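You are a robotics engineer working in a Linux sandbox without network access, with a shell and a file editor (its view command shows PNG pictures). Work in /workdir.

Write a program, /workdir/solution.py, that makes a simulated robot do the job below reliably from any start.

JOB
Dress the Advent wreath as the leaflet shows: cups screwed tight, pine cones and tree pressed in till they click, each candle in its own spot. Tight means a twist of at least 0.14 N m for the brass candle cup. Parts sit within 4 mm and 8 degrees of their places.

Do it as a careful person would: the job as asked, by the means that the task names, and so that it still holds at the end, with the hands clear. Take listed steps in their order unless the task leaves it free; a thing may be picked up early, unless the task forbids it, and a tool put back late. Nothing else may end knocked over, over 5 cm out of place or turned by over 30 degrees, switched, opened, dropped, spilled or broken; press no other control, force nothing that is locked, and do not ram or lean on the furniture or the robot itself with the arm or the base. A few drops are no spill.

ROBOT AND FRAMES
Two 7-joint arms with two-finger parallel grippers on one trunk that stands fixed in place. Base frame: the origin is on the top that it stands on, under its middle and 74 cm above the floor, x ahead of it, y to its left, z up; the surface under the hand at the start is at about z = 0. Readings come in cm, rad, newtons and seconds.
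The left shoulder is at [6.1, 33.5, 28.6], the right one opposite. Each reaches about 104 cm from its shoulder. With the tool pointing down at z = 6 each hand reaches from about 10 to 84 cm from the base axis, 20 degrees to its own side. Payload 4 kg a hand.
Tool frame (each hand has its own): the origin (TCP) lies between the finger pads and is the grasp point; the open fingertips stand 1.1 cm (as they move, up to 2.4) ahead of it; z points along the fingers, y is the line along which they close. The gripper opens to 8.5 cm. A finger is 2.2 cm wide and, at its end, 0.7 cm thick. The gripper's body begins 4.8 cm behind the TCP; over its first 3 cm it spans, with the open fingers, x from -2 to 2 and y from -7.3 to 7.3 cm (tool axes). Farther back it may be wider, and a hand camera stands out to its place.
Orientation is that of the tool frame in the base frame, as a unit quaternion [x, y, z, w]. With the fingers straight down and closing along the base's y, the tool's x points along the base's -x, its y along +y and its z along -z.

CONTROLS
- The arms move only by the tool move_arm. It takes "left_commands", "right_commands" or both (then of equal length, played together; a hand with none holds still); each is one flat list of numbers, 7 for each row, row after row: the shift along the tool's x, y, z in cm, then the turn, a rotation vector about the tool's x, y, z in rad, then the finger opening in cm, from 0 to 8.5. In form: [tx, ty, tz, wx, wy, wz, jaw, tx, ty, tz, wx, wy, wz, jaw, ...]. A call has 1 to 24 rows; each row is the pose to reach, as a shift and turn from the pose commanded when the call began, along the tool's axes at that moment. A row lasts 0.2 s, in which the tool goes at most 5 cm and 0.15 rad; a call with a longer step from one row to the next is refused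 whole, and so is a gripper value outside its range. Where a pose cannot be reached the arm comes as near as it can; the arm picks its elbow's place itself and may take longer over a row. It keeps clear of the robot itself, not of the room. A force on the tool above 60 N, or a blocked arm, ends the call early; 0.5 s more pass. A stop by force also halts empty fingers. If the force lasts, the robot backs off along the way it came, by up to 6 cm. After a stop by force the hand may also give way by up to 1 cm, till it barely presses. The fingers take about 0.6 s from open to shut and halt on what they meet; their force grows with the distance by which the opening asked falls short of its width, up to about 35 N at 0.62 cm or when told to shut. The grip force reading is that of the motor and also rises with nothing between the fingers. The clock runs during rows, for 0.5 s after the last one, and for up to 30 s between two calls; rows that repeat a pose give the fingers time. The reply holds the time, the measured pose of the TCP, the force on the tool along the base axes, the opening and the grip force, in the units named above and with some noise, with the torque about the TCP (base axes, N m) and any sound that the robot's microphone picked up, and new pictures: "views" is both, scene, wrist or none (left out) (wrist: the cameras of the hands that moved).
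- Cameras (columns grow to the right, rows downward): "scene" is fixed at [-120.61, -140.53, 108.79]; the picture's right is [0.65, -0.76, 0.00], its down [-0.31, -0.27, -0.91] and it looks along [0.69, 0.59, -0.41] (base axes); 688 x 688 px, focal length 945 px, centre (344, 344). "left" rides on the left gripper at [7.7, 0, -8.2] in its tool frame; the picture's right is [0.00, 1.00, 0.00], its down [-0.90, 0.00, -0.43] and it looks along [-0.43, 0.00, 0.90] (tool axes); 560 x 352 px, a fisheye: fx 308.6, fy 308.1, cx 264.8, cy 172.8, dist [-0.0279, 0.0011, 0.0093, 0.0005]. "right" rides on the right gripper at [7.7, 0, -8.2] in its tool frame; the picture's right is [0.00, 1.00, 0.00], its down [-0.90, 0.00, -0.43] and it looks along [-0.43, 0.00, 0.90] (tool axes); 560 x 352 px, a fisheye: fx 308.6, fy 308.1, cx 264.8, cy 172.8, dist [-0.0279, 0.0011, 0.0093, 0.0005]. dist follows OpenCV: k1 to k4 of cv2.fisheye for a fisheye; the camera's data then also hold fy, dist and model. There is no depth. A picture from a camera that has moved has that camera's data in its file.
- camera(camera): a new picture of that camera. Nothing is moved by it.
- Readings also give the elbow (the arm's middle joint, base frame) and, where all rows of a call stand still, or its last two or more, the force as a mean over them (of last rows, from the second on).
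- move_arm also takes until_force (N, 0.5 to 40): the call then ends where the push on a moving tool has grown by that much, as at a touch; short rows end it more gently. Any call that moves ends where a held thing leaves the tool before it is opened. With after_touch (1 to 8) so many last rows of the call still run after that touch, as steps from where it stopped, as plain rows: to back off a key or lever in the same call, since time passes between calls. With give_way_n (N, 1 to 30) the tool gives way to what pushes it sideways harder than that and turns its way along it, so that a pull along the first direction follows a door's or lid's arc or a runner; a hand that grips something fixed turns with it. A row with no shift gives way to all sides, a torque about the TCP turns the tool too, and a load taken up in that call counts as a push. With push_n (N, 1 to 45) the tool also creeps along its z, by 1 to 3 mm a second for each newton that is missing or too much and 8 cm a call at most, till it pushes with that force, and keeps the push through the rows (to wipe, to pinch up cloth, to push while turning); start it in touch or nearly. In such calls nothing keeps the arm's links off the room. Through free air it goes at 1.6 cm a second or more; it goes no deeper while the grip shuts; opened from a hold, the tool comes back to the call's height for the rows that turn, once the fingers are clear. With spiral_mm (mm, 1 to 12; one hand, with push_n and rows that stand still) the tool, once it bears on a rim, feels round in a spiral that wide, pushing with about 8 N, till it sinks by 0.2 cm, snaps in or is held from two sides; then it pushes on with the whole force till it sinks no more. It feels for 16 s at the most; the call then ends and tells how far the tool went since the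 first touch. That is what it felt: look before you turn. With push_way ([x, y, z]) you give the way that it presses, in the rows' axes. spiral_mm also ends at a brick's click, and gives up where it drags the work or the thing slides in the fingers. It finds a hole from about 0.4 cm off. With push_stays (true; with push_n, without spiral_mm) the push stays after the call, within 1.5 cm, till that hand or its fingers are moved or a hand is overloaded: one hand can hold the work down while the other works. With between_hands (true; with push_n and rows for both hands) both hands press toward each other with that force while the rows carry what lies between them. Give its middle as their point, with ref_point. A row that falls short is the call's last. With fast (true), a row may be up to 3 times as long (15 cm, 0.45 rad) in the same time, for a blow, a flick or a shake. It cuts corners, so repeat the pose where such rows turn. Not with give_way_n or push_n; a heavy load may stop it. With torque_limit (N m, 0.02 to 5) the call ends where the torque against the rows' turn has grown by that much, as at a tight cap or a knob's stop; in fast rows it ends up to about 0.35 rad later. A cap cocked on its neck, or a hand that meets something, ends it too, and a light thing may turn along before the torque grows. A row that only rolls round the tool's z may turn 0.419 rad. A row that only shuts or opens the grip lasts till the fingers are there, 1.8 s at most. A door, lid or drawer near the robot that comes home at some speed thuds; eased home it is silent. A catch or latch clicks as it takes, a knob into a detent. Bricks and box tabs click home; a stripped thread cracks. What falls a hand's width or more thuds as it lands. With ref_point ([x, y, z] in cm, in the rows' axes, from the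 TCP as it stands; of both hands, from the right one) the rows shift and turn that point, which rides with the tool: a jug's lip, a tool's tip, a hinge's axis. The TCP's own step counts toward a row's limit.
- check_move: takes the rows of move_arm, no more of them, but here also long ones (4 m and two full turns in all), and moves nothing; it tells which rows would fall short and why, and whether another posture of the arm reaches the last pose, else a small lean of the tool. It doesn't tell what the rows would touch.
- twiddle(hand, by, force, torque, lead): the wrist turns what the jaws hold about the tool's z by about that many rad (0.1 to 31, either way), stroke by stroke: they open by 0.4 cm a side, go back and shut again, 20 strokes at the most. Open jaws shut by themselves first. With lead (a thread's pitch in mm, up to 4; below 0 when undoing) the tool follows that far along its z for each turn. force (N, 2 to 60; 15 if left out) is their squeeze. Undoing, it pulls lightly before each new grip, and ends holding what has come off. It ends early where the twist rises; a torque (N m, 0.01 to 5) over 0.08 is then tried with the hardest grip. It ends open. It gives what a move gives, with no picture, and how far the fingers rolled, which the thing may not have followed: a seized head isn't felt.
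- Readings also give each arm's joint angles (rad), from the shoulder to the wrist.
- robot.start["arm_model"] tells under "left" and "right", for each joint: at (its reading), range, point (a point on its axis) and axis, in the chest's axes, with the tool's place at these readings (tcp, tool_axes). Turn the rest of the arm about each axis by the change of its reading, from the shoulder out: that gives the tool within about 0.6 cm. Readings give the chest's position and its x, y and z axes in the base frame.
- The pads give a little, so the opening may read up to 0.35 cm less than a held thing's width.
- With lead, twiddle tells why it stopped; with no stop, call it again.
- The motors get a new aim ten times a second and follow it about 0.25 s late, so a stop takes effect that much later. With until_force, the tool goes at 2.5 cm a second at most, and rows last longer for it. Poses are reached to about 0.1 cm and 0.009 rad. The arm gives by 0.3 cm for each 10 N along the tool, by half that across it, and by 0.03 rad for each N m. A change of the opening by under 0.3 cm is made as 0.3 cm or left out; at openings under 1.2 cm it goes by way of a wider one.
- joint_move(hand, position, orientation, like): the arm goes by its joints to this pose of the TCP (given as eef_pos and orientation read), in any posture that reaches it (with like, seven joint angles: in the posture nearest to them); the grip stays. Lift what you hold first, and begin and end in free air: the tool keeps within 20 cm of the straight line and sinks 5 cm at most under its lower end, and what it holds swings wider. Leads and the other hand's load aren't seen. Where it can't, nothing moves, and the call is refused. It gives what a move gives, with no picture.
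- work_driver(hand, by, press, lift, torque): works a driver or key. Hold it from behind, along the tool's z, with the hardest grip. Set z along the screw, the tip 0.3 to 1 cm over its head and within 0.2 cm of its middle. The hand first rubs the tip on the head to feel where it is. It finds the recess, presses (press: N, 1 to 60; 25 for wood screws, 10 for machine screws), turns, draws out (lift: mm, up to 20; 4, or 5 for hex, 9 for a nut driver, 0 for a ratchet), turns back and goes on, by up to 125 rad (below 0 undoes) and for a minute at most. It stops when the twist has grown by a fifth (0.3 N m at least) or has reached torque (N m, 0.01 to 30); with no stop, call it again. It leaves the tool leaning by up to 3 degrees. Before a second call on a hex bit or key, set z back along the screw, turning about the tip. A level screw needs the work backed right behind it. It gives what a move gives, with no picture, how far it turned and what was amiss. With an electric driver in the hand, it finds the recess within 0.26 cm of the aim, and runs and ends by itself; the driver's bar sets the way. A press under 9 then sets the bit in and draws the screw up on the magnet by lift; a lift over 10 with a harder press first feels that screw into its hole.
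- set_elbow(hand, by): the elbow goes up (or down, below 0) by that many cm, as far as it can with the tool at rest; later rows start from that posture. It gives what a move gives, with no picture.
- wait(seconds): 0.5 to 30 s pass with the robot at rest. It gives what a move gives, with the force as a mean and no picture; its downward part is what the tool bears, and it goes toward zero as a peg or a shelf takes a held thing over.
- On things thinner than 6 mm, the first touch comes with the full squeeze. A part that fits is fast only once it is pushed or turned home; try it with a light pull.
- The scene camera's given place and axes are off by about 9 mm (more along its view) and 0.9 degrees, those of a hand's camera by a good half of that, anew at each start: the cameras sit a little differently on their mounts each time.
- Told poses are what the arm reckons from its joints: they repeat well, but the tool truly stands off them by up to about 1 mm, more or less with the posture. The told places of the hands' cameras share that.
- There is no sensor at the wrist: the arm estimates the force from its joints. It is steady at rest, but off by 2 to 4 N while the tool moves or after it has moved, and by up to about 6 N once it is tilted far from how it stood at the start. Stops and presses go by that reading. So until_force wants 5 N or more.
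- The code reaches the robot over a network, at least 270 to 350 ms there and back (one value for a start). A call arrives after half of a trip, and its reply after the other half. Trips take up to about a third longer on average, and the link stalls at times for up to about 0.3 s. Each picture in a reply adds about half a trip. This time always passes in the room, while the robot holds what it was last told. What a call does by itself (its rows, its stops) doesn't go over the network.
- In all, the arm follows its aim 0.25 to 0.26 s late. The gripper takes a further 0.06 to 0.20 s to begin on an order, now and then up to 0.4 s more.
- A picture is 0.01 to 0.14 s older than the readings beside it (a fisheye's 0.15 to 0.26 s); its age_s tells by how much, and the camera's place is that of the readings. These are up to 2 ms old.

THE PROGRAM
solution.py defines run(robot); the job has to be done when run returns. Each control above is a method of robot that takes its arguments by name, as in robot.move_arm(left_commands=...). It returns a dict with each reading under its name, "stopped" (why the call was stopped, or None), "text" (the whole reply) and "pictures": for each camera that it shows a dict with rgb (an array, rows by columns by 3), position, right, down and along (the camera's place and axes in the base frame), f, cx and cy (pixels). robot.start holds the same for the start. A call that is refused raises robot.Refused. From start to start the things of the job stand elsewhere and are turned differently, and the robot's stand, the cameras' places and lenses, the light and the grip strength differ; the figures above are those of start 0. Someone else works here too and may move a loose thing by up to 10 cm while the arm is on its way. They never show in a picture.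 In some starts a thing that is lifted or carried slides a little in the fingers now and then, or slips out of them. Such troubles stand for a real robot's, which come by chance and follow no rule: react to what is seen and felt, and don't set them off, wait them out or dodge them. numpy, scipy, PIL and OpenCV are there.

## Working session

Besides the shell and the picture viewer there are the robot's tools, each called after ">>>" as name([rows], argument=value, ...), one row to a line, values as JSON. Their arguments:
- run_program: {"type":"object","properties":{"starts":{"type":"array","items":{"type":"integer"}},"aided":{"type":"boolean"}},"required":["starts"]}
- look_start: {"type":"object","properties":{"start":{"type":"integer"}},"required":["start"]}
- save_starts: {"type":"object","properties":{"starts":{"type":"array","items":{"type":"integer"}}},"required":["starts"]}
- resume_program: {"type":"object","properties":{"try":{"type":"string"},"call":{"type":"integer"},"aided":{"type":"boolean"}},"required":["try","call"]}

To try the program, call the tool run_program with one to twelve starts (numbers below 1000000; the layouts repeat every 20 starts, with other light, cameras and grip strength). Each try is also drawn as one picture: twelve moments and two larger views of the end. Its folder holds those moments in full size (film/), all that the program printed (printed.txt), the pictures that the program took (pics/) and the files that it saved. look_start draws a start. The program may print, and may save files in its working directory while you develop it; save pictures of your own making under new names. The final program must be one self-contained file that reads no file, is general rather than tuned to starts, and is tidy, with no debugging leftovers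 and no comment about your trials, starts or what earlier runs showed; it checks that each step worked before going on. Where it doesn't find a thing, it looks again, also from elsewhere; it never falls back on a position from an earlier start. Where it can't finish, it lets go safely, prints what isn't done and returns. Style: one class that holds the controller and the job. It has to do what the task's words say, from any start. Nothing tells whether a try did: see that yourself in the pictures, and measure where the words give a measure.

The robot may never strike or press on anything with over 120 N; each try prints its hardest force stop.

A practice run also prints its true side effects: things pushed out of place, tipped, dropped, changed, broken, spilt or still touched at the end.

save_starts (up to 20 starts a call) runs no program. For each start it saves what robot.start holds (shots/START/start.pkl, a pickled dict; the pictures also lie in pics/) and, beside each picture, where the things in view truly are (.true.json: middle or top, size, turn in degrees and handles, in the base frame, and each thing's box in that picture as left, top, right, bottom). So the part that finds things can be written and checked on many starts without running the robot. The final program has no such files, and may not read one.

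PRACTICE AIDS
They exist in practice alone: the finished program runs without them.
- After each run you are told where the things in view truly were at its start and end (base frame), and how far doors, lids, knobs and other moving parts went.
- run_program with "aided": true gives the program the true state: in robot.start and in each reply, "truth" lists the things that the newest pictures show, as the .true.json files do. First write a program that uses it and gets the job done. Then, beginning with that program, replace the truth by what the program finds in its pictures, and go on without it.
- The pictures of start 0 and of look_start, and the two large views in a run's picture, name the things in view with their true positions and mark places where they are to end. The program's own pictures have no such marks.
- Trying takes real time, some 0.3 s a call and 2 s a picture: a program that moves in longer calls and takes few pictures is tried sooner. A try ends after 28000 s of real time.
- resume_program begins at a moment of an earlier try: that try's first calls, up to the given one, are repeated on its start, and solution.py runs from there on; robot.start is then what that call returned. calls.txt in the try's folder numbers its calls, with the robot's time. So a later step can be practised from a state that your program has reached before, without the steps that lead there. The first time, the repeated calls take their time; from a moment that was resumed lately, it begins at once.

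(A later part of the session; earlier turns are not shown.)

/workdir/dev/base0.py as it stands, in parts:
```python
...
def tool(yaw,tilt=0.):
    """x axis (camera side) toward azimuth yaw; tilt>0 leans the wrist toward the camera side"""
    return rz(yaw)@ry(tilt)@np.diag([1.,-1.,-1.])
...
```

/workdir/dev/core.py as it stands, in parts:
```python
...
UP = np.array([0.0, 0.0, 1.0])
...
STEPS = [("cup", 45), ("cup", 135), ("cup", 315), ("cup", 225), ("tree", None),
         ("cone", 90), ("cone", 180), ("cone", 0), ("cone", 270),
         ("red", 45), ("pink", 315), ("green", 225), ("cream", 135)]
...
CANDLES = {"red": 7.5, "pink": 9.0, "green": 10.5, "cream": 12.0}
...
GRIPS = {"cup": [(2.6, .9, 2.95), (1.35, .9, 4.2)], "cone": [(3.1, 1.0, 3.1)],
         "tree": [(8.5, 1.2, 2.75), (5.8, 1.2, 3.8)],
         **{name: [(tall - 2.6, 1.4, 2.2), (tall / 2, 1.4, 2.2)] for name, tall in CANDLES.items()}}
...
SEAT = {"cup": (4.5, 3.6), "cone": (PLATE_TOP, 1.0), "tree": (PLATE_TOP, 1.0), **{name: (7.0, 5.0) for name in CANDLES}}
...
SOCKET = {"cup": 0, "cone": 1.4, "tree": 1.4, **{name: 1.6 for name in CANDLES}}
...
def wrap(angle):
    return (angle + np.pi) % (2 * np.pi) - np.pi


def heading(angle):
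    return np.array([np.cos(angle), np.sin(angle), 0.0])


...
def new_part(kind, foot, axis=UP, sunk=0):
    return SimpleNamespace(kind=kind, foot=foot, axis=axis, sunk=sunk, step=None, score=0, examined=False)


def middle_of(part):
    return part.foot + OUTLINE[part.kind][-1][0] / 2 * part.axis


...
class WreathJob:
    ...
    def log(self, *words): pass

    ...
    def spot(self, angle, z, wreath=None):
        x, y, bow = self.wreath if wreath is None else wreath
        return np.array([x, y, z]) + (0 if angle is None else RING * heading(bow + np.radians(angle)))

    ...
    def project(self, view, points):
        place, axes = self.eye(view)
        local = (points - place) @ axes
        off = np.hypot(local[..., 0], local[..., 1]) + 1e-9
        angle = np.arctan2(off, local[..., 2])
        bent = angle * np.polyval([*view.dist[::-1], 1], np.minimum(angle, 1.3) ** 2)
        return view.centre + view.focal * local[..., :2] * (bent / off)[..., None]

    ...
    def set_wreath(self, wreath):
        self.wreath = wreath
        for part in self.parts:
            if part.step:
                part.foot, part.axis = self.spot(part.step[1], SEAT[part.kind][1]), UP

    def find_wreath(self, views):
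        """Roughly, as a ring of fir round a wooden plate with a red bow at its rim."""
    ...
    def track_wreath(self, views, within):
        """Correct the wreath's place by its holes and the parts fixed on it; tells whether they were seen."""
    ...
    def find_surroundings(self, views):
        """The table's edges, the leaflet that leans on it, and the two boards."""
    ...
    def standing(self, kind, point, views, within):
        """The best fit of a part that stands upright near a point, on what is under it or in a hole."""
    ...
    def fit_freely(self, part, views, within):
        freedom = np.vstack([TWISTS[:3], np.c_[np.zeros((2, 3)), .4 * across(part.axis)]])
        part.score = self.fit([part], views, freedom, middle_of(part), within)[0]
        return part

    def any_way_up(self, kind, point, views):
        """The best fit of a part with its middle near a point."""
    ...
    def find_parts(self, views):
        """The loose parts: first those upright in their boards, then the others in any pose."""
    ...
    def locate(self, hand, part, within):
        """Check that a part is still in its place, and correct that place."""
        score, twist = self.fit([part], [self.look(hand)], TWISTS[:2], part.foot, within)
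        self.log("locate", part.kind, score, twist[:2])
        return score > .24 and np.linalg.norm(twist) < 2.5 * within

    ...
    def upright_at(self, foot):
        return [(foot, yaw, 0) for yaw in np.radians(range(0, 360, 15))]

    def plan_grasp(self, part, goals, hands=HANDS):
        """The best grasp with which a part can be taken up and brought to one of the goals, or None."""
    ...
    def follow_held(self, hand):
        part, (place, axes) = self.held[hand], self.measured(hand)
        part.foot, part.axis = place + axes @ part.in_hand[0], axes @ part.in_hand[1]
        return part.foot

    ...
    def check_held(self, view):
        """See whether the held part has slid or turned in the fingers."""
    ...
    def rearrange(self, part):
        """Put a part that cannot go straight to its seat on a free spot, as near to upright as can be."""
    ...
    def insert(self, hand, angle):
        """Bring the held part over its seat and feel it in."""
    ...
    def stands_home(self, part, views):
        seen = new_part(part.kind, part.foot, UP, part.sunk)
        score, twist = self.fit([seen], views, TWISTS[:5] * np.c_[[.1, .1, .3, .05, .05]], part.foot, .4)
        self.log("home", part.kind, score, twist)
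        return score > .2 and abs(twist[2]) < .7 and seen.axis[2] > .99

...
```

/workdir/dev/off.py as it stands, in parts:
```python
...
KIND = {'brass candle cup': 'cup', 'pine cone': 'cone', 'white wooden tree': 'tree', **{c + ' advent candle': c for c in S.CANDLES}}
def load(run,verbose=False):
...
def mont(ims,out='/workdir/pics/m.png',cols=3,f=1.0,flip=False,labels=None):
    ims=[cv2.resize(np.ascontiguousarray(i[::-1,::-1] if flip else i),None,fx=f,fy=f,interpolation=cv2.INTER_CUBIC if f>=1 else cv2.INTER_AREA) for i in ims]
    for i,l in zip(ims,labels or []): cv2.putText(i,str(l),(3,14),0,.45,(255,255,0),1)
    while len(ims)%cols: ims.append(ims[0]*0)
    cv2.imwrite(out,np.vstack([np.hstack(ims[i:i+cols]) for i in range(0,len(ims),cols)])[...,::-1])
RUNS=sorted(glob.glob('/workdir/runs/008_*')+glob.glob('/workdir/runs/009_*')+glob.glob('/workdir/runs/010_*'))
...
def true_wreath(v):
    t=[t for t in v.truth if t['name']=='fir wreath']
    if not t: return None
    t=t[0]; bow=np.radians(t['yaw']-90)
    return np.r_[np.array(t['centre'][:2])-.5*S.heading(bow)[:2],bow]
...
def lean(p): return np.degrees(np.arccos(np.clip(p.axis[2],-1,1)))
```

```bash
cd /workdir && cat > /tmp/s4.py <<'E'
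import sys; sys.path.insert(0,'/workdir/dev')
from off import *
from multiprocessing import Pool
def conv(v):
    P=[]
    for d in v.parts:
        p=new_part(d['kind'],d['foot'].copy(),d['axis']); p.step=d['seat']
        if p.step: p.sunk=SEAT[p.kind][0]-SEAT[p.kind][1]
        elif p.foot[2]<.5 and p.foot[2]>.1 and p.axis[2]>.99: p.sunk=SOCKET[p.kind]
        P.append(p)
    return P
def job(r):
    J,V=load(r); rng=np.random.default_rng(1); R={}; msg=[]; first=None; last=''
    for v,nx in zip(V,V[1:]+V[:1]):
        J.parts=conv(v)
        if v.tag.startswith('pick') and first is None: first=conv(v)
        if v.tag.startswith('pick') and not v.held[v.hand]:
            tgt=(nx if v.gap>6.5 else v).tool[0]; p=min(J.parts,key=lambda p:np.linalg.norm(p.foot[:2]-tgt[:2])); J.look=lambda h:v
            if v.gap>6.5 and nx.gap>6.5: continue
            t=p.foot.copy(); w=.5 if v.gap>6.5 else .25; p.foot=p.foot+.5*w*heading(rng.uniform(0,7)); sc=[]; J.log=lambda *w: sc.append(w[2])
            J.locate(v.hand,p,w); R.setdefault(('loc',w,p.kind if p.kind not in CANDLES else 'candle'),[]).append([*(v.tool[1].T@(p.foot-t))[:2],sc[0]])
            if w==.5:
              for q in first:
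                if 1<np.linalg.norm(q.foot-t)<9 and all(np.linalg.norm(q.foot-o.foot)>1 for o in J.parts):
                    g=new_part(q.kind,q.foot.copy(),UP,q.sunk); J.locate(v.hand,g,w); R.setdefault(('ghost',w,q.kind if q.kind not in CANDLES else 'candle'),[]).append([0,0,sc[-1]])
        if v.tag.startswith('insert') and v.held[v.hand] or v.tag.startswith('install'):
            tw=true_wreath(v); log=[]; J.log=lambda *w: log.append(w); kind='after'
            if v.held[v.hand]:
                kind,ih=v.held[v.hand]; p=min([p for p in J.parts if p.kind==kind and not p.step],key=lambda p:np.linalg.norm(p.foot[:2]-v.wreath[:2])); p.in_hand=ih; p.sunk=0; p.grasp=NS(grip=GRIPS[kind][0]); J.held[v.hand]=p
                J.measured=lambda h:v.tool; J.follow_held(v.hand); m0=middle_of(p); f0=p.foot; J.check_held(v)
                t=min([t for t in v.truth if KIND.get(t['name'])==kind],key=lambda t:np.linalg.norm(t['centre']-m0)); te=(t['centre']-m0)@v.tool[1]
                if np.linalg.norm(te)>.25 or t['tilt']>3 or np.linalg.norm(log[0][3])>.22: msg.append(f"{r[-7:]} {v.index} {kind} true {te} tilt {t['tilt']} -> foot {log[0][3]} axis {log[0][4]} sc {log[0][2]:.2f}")
                else: R.setdefault(('held',0,kind if kind not in CANDLES else 'candle'),[]).append([*log[0][3],log[0][2]])
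                J.held[v.hand]=None
            if tw is not None and v.tag!=last and not(last.startswith('insert') and v.tag.startswith('insert')):
                J.set_wreath(tw+np.r_[.3*heading(rng.uniform(0,7))[:2],.02]); ok=J.track_wreath([v],.5); e=J.wreath-tw
                R.setdefault(('wreath',0,kind if kind not in CANDLES else 'candle'),[]).append([*e[:2],7.2*wrap(e[2]),log[-1][1],ok,log[-1][3]])
                if not ok or np.linalg.norm(e[:2])>.25: msg.append(f"{r[-7:]} {v.index} {kind} wreath {ok} {e} {log[-1][:4]}")
                if kind=='after':
                    c=[p for p in J.parts if p.step and p.kind in CANDLES]
                    if c:
                        p=[p for k in CANDLES for p in c if p.kind==k][-1]; ok=J.stands_home(p,[v]); R.setdefault(('home',0,''),[]).append([*log[-1][3][:5],ok,log[-1][2]])
        last=v.tag
    return R,msg
cv2.setNumThreads(1)
with Pool(2) as P: O=P.map(job,RUNS)
R={}
for r,m in O:
    for k,x in r.items(): R.setdefault(k,[]).extend(x)
    for l in m: print(l)
for k in sorted(R): x=np.array(R[k],float); print(k,len(x),'mean',x.mean(0),'sd',x.std(0),'max',np.abs(x).max(0),'min',x[:,-1].min().round(2))
E
OMP_NUM_THREADS=1 python3 /tmp/s4.py
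```

```text
start11 48 tree true [-0.03 -0.04  0.45] tilt 1 -> foot [-0.08 -0.01  0.38] axis [ 0.01 -0.   -1.  ] sc 0.43
start11 49 tree true [-0.04  0.06  0.34] tilt 1 -> foot [-0.1   0.11  0.31] axis [ 0.01 -0.01 -1.  ] sc 0.51
start11 104 cream true [ 0.07 -0.08  0.62] tilt 1 -> foot [-0.09 -0.03  0.56] axis [-0.24  0.   -0.97] sc 0.38
start11 105 cream true [0.19 0.01 0.63] tilt 0 -> foot [-0.07  0.01  0.58] axis [-0.24  0.   -0.97] sc 0.33
start12 34 cup true [-0.17 -0.1  -0.07] tilt 1 -> foot [-0.11 -0.04 -0.19] axis [ 0.01  0.   -1.  ] sc 0.57
start12 69 cone true [-0.04  0.01 -0.03] tilt 4 -> foot [-0.09  0.03 -0.02] axis [ 0.02 -0.02 -1.  ] sc 0.36
start12 70 cone true [-0.05 -0.1  -0.08] tilt 4 -> foot [ 0.03  0.02 -0.02] axis [-0.01 -0.02 -1.  ] sc 0.34
start12 76 cone true [-0.05 -0.03 -0.06] tilt 5 -> foot [-0.09  0.01 -0.06] axis [ 0.02 -0.02 -1.  ] sc 0.36
start12 77 cone true [-0.06 -0.11 -0.16] tilt 5 -> foot [ 0.03  0.02 -0.04] axis [-0.01 -0.03 -1.  ] sc 0.33
start18 56 cone true [ 0.1  -0.   -0.04] tilt 0 -> foot [0.16 0.   0.2 ] axis [-0.04 -0.01 -1.  ] sc 0.42
_start1 97 green true [ 0.09 -0.02  0.29] tilt 0 -> foot [ 0.01 -0.03  0.23] axis [-0.13  0.   -0.99] sc 0.40
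_start1 98 green true [ 0.11 -0.    0.31] tilt 0 -> foot [0.07 0.04 0.24] axis [-0.13 -0.   -0.99] sc 0.45
start10 76 cone true [-0.01  0.07 -0.26] tilt 7 -> foot [-0.11 -0.04 -0.08] axis [ 0.01  0.03 -1.  ] sc 0.30
start10 77 cone true [-0.04  0.03 -0.17] tilt 7 -> foot [-0.03 -0.09 -0.15] axis [-0.    0.06 -1.  ] sc 0.38
start13 98 green true [0.04 0.05 0.27] tilt 0 -> foot [ 0.03 -0.06  0.24] axis [-0.12  0.01 -0.99] sc 0.43
start14 42 cup true [ 0.07 -0.1   0.  ] tilt 0 -> foot [ 0.06 -0.01  0.25] axis [-0.27  0.   -0.96] sc 0.45
start14 97 green true [-0.07 -0.1   0.05] tilt 0 -> foot [-0.2  -0.13  0.02] axis [-0.36  0.01 -0.93] sc 0.39
_start2 63 cone true [ 0.04 -0.03 -0.08] tilt 1 -> foot [ 0.13 -0.01  0.18] axis [-0.04 -0.01 -1.  ] sc 0.41
_start2 97 green true [0.03 0.04 0.04] tilt 0 -> foot [-0.18 -0.05  0.21] axis [-0.1   0.01 -0.99] sc 0.40
_start2 98 green true [0.04 0.1  0.06] tilt 0 -> foot [-0.17 -0.05  0.26] axis [-0.1   0.01 -0.99] sc 0.41
_start3 48 tree true [ 0.09 -0.05 -0.01] tilt 0 -> foot [ 0.15 -0.04  0.19] axis [-0.02  0.   -1.  ] sc 0.44
_start3 49 tree true [ 0.08 -0.01 -0.01] tilt 0 -> foot [ 0.2  -0.04  0.2 ] axis [-0.02  0.   -1.  ] sc 0.48
_start5 98 green true [ 0.06 -0.02 -0.03] tilt 0 -> foot [-0.11  0.04  0.19] axis [-0.11 -0.   -0.99] sc 0.38
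_start6 48 tree true [0.04 0.08 0.7 ] tilt 2 -> foot [-0.    0.22  0.71] axis [ 0.   -0.03 -1.  ] sc 0.44
_start6 49 tree true [0.04 0.18 0.62] tilt 3 -> foot [-0.03  0.45  0.69] axis [ 0.01 -0.05 -1.  ] sc 0.46
_start6 69 cone true [-0.11  0.08 -0.14] tilt 5 -> foot [-0.15 -0.08 -0.17] axis [-0.1   0.05 -0.99] sc 0.38
_start6 70 cone true [-0.03 -0.03 -0.13] tilt 5 -> foot [-0.15 -0.09 -0.16] axis [-0.1   0.04 -0.99] sc 0.35
_start6 97 green true [ 0.03 -0.05  0.36] tilt 0 -> foot [ 0.   -0.12  0.16] axis [-0.25  0.01 -0.97] sc 0.37
_start6 98 green true [0.11 0.01 0.27] tilt 0 -> foot [-0.04 -0.01  0.23] axis [-0.24  0.   -0.97] sc 0.40
_start8 90 pink true [-0.05 -0.05  0.25] tilt 0 -> foot [-0.14  0.03  0.19] axis [ 0.02 -0.   -1.  ] sc 0.59
_start8 91 pink true [-0.03  0.01  0.21] tilt 0 -> foot [-0.13  0.06  0.2 ] axis [ 0.02 -0.01 -1.  ] sc 0.55
('ghost', 0.5, 'candle') 64 mean [0. 0. 0.] sd [0.   0.   0.01] max [0.   0.   0.03] min 0.0
('ghost', 0.5, 'cone') 50 mean [0.   0.   0.05] sd [0.   0.   0.02] max [0.   0.   0.13] min 0.0
('ghost', 0.5, 'cup') 114 mean [0. 0. 0.] sd [0. 0. 0.] max [0.   0.   0.01] min 0.0
('held', 0, 'candle') 123 mean [-0.1   0.01  0.01  0.47] sd [0.05 0.06 0.05 0.08] max [0.19 0.16 0.19 0.6 ] min 0.32
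('held', 0, 'cone') 122 mean [-0.01 -0.01  0.    0.39] sd [0.05 0.02 0.07 0.04] max [0.15 0.09 0.2  0.5 ] min 0.28
('held', 0, 'cup') 134 mean [-0.03  0.    0.01  0.49] sd [0.04 0.03 0.07 0.08] max [0.15 0.09 0.2  0.64] min 0.31
('held', 0, 'tree') 26 mean [-0.04  0.01  0.02  0.46] sd [0.06 0.08 0.06 0.04] max [0.14 0.16 0.12 0.51] min 0.4
('home', 0, '') 68 mean [-0.   -0.    0.02 -0.   -0.    1.    0.53] sd [0.01 0.01 0.1  0.01 0.01 0.   0.14] max [0.03 0.03 0.33 0.04 0.04 1.   0.68] min 0.21
('loc', 0.25, 'candle') 68 mean [-0.01  0.    0.46] sd [0.08 0.03 0.06] max [0.24 0.09 0.56] min 0.34
('loc', 0.25, 'cone') 67 mean [ 0.01 -0.    0.45] sd [0.07 0.05 0.02] max [0.2  0.12 0.49] min 0.4
('loc', 0.25, 'cup') 68 mean [-0.02  0.01  0.61] sd [0.06 0.05 0.07] max [0.15 0.11 0.71] min 0.34
('loc', 0.25, 'tree') 16 mean [ 0.02 -0.01  0.5 ] sd [0.05 0.04 0.02] max [0.13 0.08 0.55] min 0.46
('loc', 0.5, 'candle') 68 mean [0.04 0.01 0.53] sd [0.06 0.04 0.07] max [0.21 0.13 0.64] min 0.32
('loc', 0.5, 'cone') 67 mean [ 0.02 -0.01  0.45] sd [0.05 0.05 0.02] max [0.17 0.18 0.51] min 0.41
('loc', 0.5, 'cup') 68 mean [0.01 0.01 0.63] sd [0.05 0.05 0.04] max [0.18 0.12 0.71] min 0.43
('loc', 0.5, 'tree') 16 mean [0.02 0.02 0.56] sd [0.05 0.05 0.02] max [0.12 0.1  0.59] min 0.53
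('wreath', 0, 'after') 218 mean [-0.01 -0.01  0.    1.79  1.    0.55] sd [0.06 0.06 0.06 1.81 0.   0.06] max [0.2  0.18 0.14 5.   1.   0.67] min 0.39
('wreath', 0, 'candle') 68 mean [-0.01  0.01  0.02  0.1   1.    0.58] sd [0.07 0.05 0.06 0.3  0.   0.02] max [0.14 0.17 0.13 1.   1.   0.63] min 0.54
('wreath', 0, 'cone') 66 mean [-0.   -0.02 -0.01  2.09  1.    0.54] sd [0.06 0.06 0.05 1.01 0.   0.06] max [0.13 0.19 0.12 5.   1.   0.64] min 0.41
('wreath', 0, 'cup') 68 mean [-0.01 -0.03 -0.    3.35  1.    0.28] sd [0.06 0.07 0.06 0.76 0.   0.21] max [0.13 0.16 0.15 5.   1.   0.57] min 0.0
('wreath', 0, 'tree') 16 mean [ 0.   -0.03  0.02  5.    1.    0.59] sd [0.05 0.06 0.06 0.   0.   0.03] max [0.11 0.16 0.13 5.   1.   0.62] min 0.48
```

```bash
cd /workdir && cat > /tmp/s5.py <<'E'
import sys; sys.path.insert(0,'/workdir/dev')
from off import *
from multiprocessing import Pool
import os
def job(r):
    J,V=load(r); H=[v for v in V if v.tag.startswith('high')][12:24]; f=f'/tmp/state{r[-3:]}.pkl'
    J.find_wreath(H); J.track_wreath(H,.8); J.find_surroundings(H)
    if os.path.exists(f): J.parts=pickle.load(open(f,'rb'))
    else: J.find_parts(H); pickle.dump(J.parts,open(f,'wb'))
    out=[]; I=[v for v in V if v.tag.startswith('go') and v.index>H[-1].index]
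    for p in list(J.parts):
        if p.examined or (p.axis[2]>.98 and abs(p.foot[2]-(1.8-SOCKET[p.kind]))<.4): continue
        m=middle_of(p); vs=[v for v in I if np.linalg.norm(J.project(v,m)-v.centre)<25 and np.linalg.norm(m-v.place)<28]; s=''
        if len(vs)>=3:
            J.parts=[q for q in J.parts if q is not p]; p=max(J.fit_freely(p,vs,.7),J.any_way_up(p.kind,m,vs),key=lambda f:f.score); J.parts.append(p)
            t=min([t for t in vs[0].truth if KIND.get(t['name'])==p.kind],key=lambda t:np.linalg.norm(t['centre']-m)); s=f"exam err {middle_of(p)-t['centre']} {lean(p):.0f}/{t['tilt']} sc {p.score:.2f} upr {J.standing(p.kind,m,vs,.7).score:.2f}"
        if p.axis[2]>.98: p.axis=UP
        step=[st for st in STEPS if st[0]==p.kind][0]; t0=time.time()
        g=J.plan_grasp(p,J.upright_at(J.spot(step[1],SEAT[p.kind][1])))
        d='direct'
        if not g:
            d='aside'; got=[]
            J.pick=lambda part,grasp:(got.append(grasp),1/0)
            try: J.rearrange(p)
            except ZeroDivisionError: g=got[0]
            except RuntimeError: d='NONE'
        out.append(f"{r[-3:]} {p.kind} {m} lean {lean(p):.0f} {s} | {d} "+(f"{g.hand} grip {g.grip[0]} past {g.past:.2f} tilt {np.degrees(g.tilt):.0f} merit {g.merit:.1f} goal {g.goal[0]} {g.goal[2]:.1f}" if g else '')+f" t={time.time()-t0:.0f}")
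    return out
cv2.setNumThreads(1)
with Pool(2) as P:
    for o in P.map(job,G): print('\n'.join(o))
E
OMP_NUM_THREADS=1 python3 /tmp/s5.py
```

```text
100 tree [37.39 24.75  5.42] lean 0  | direct left grip 8.5 past 1.20 tilt 0 merit 2.9 goal [33.64  6.93  1.  ] 0.0 t=0
100 cone [ 49.95 -13.89   1.43] lean 103 exam err [ 0.01 -0.06  0.03] 103/100 sc 0.44 upr 0.32 | aside right grip 3.1 past 1.00 tilt -28 merit -1.3 goal [ 51.58 -45.72   1.78] -1.7 t=0
100 cup [28.53  4.42  4.02] lean 158  | NONE  t=2
102 cone [ 38.06 -29.2    3.36] lean 13  | direct right grip 3.1 past 1.00 tilt 13 merit 2.6 goal [35.34  4.33  1.  ] 0.0 t=0
102 cup [31.56 -4.16  1.7 ] lean 45 exam err [-0.04 -0.    0.02] 45/44 sc 0.68 upr 0.22 | NONE  t=2
102 cone [44.39 -1.68  1.58] lean 103 exam err [-0.05  0.1   0.06] 103/100 sc 0.39 upr 0.29 | NONE  t=0
102 tree [43.05  7.16  5.15] lean 81 exam err [-0.08  0.01  0.05] 81/81 sc 0.46 upr 0.09 | NONE  t=2
104 cone [27.3   7.67  3.84] lean 102  | direct right grip 3.1 past 1.00 tilt -64 merit -0.8 goal [35.16  0.33  1.  ] 0.0 t=0
104 cup [24.7  -4.03  1.95] lean 104 exam err [-0.08  0.01  0.09] 104/107 sc 0.49 upr 0.12 | aside left grip 2.6 past 0.90 tilt 44 merit -1.6 goal [17.95 -6.29  0.61] 0.8 t=1
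104 tree [50.33 43.24  3.67] lean 48  | NONE  t=2
106 tree [39.63 31.37  3.89] lean 101 exam err [-0.06 -0.13  0.15] 101/101 sc 0.50 upr 0.10 | aside left grip 8.5 past 1.20 tilt 41 merit -0.1 goal [18.55 -7.18  3.34] 1.8 t=1
106 cone [37.78  3.26  3.82] lean 102 exam err [-0.05 -0.02 -0.03] 102/100 sc 0.35 upr 0.23 | aside left grip 3.1 past 1.00 tilt -12 merit -1.9 goal [ 11.29 -10.59   1.78] -1.7 t=1
106 cup [27.84  7.67  4.1 ] lean 0  | direct right grip 2.6 past 0.90 tilt 0 merit 2.7 goal [28.22  0.16  3.6 ] 0.0 t=0
108 red [33.73 11.94  3.53] lean 90 exam err [-0.02  0.02  0.06] 90/90 sc 0.65 upr 0.12 | direct left grip 4.9 past 1.40 tilt 37 merit -1.0 goal [27.36  1.62  5.  ] 0.0 t=0
108 tree [43.76 34.6   3.84] lean 101 exam err [ 0.07 -0.08  0.05] 101/101 sc 0.52 upr 0.06 | aside left grip 8.5 past 1.20 tilt 26 merit -0.6 goal [37.6  48.17  5.14] 1.8 t=1
108 cone [ 51.74 -13.4    1.44] lean 102 exam err [0.01 0.01 0.06] 102/100 sc 0.43 upr 0.31 | aside right grip 3.1 past 1.00 tilt -34 merit -1.2 goal [ 51.64 -44.7    1.78] -1.7 t=0
111 green [30.35 13.51  4.84] lean 76 exam err [-0.04  0.05  0.06] 76/77 sc 0.68 upr 0.11 | NONE  t=1
111 tree [47.88 18.38  2.14] lean 101 exam err [-0.11  0.07  0.06] 101/101 sc 0.59 upr 0.10 | NONE  t=2
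111 cup [27.4  -6.89  2.13] lean 29 exam err [-0.07 -0.02  0.05] 29/27 sc 0.57 upr 0.24 | NONE  t=2
112 cup [23.14  1.33  1.66] lean 0  | direct right grip 2.6 past 0.90 tilt 0 merit 2.2 goal [30.51  6.37  3.6 ] 0.0 t=1
112 tree [38.66 18.69  4.65] lean 93 exam err [-0.08  0.    0.02] 93/93 sc 0.53 upr 0.07 | NONE  t=2
112 cone [36.52  4.95  3.85] lean 59 exam err [ 0.03  0.   -0.16] 59/62 sc 0.41 upr 0.33 | direct left grip 3.1 past 1.00 tilt -44 merit 0.5 goal [35.6   4.27  1.  ] 0.0 t=1
114 red [41.61 23.24  1.09] lean 90 exam err [-0.06  0.01  0.04] 90/90 sc 0.71 upr 0.09 | direct left grip 3.75 past 1.40 tilt -23 merit -3.2 goal [22.53  6.17  5.  ] 0.0 t=0
114 cup [28.49 -5.1   1.6 ] lean 0  | direct right grip 2.6 past 0.90 tilt 0 merit 1.7 goal [22.53  6.17  3.6 ] 0.0 t=2
114 tree [24.04 11.22  4.52] lean 101 exam err [-0.06  0.1   0.01] 101/101 sc 0.40 upr 0.08 | direct right grip 5.8 past 1.20 tilt 33 merit -3.3 goal [27.61 11.26  1.  ] 0.0 t=0
114 cone [31.97 -2.88  1.6 ] lean 121 exam err [ 0.05 -0.01  0.06] 121/116 sc 0.44 upr 0.32 | NONE  t=0
115 pink [32.48 20.21  3.97] lean 43 exam err [0.   0.03 0.09] 43/44 sc 0.74 upr 0.06 | NONE  t=1
115 cone [ 13.6  -22.79   1.5 ] lean 102  | NONE  t=0
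115 cup [33.81 -1.33  4.38] lean 108 exam err [ 0.04  0.04 -0.07] 108/108 sc 0.58 upr 0.26 | NONE  t=2
115 tree [35.61  5.39  4.39] lean 101 exam err [0.03 0.15 0.06] 101/101 sc 0.43 upr 0.12 | aside left grip 8.5 past 1.20 tilt 34 merit -1.4 goal [15.74 -8.51  3.34] 1.8 t=2
117 cup [23.   -5.6   4.62] lean 106 exam err [0.06 0.   0.05] 106/107 sc 0.53 upr 0.16 | NONE  t=2
117 tree [46.17 25.52  3.96] lean 47 exam err [-0.1   0.01  0.01] 47/47 sc 0.60 upr 0.12 | NONE  t=1
117 green [30.48  2.32  7.69] lean 0  | direct left grip 7.9 past 1.40 tilt 0 merit 3.2 goal [35.68  1.6   5.  ] 0.0 t=0
117 cone [ 30.91 -20.38   1.53] lean 103 exam err [0.02 0.01 0.04] 103/100 sc 0.41 upr 0.33 | NONE  t=0
118 cup [ 33.1  -12.1    1.89] lean 179 exam err [-0.13  0.02  0.25] 179/180 sc 0.65 upr 0.30 | aside left grip 1.35 past 0.90 tilt 16 merit -7.9 goal [ 16.57 -10.36   2.5 ] 1.9 t=2
118 tree [41.32 21.85  3.  ] lean 120 exam err [-0.07  0.09  0.18] 120/120 sc 0.51 upr 0.10 | NONE  t=2
118 green [33.73  9.61  7.73] lean 0  | direct left grip 7.9 past 1.40 tilt 0 merit 3.1 goal [37.28 11.85  5.  ] 0.0 t=0
118 cone [33.98  4.12  5.38] lean 0  | direct left grip 3.1 past 1.00 tilt 0 merit 2.6 goal [31.6  -0.18  1.  ] 0.0 t=0
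119 cup [32.58 -8.43  1.93] lean 45 exam err [0.02 0.05 0.07] 45/44 sc 0.63 upr 0.24 | direct right grip 2.6 past 0.90 tilt 23 merit 1.0 goal [29.15  2.16  3.6 ] 0.0 t=1
119 tree [29.51 14.3   5.23] lean 79  | NONE  t=2
```

```bash
cd /workdir && python3 - <<'E'
import pickle,numpy as np
np.set_printoptions(precision=2,suppress=True,linewidth=200)
s=pickle.load(open('shots/0/start.pkl','rb'))
print(s['arm_model']['left']['range'], s['arm_model']['right']['range'])
for k in range(0,20,3):
    s=pickle.load(open(f'shots/{k}/start.pkl','rb')); print(s['left_joint angles'],s['left_eef_pos'],s['right_joint angles'])
E
grep -n "tree" runs/009_start4/printed.txt | cut -c1-200 | head; sed -n 1,3p runs/011_start104/calls.txt | cut -c1-300; python3 - <<'E'
import sys; sys.path.insert(0,'/workdir/dev')
from off import *
ims=[]
for r in ('011_start117','011_start102','011_start111','011_start115'):
    J,V=load(r); H=[v for v in V if v.tag.startswith('high')]; I=[v for v in V if v.tag.startswith('go') and v.index>H[-1].index]
    ims+=[v.rgb[20:330,110:420] for v in I[:9:1][::1] if True][0:9:2]
mont(ims,cols=5)
E
```

```text
[[-3.05433, 3.05433], [-2.19911, 2.19911], [-3.05433, 3.05433], [0.03491, 2.53073], [-3.05433, 3.05433], [-2.04204, 2.04204], [-3.05433, 3.05433]] [[-3.05433, 3.05433], [-2.19911, 2.19911], [-3.05433, 3.05433], [0.03491, 2.53073], [-3.05433, 3.05433], [-2.04204, 2.04204], [-3.05433, 3.05433]]
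[0.14, 0.4, -0.555, 1.482, 0.213, 1.321, 2.429] [44.64, 10.98, 28.87] [0.412, 0.539, 1.002, 1.391, -0.452, 1.452, -2.566]
[0.435, 0.218, -0.311, 1.501, 0.068, 1.431, 2.393] [36.75, 8.05, 34.45] [-0.707, 0.628, -1.436, 1.539, 0.623, 1.517, 2.403]
[0.182, 0.421, -0.52, 1.496, 0.213, 1.283, 2.416] [44.85, 10.09, 27.35] [0.485, 0.414, 0.935, 1.646, -0.347, 1.258, -2.623]
[0.307, 0.398, -0.382, 1.339, 0.147, 1.433, 2.459] [45.21, 8.52, 32.31] [-0.805, 0.639, -1.52, 1.58, 0.639, 1.534, 2.409]
[-0.068, 0.223, -0.536, 1.618, 0.117, 1.333, 2.658] [41.66, 19.47, 31.42] [-0.618, 0.569, -1.279, 1.522, 0.548, 1.456, 2.459]
[0.058, 0.304, -0.548, 1.438, 0.157, 1.443, 2.536] [43.61, 14.62, 34.01] [2.009, -0.527, 1.255, 1.785, 0.494, 1.534, 2.323]
[0.635, 0.424, 0.033, 1.14, -0.014, 1.578, 2.536] [45.76, 4.72, 36.2] [0.609, 0.611, 1.311, 1.618, -0.599, 1.382, -2.368]
62:[146 594] plan tree [46.39 43.2   0.26] [0.77 0.   0.64] None
63:trouble: the tree cannot be grasped where it is
64:[150 598] plan tree [46.39 43.2   0.26] [0.77 0.   0.64] None
65:trouble: the tree cannot be grasped where it is
1 1.1 s move_arm
2 9.3 s joint_move
3 10.3 s move_arm
```

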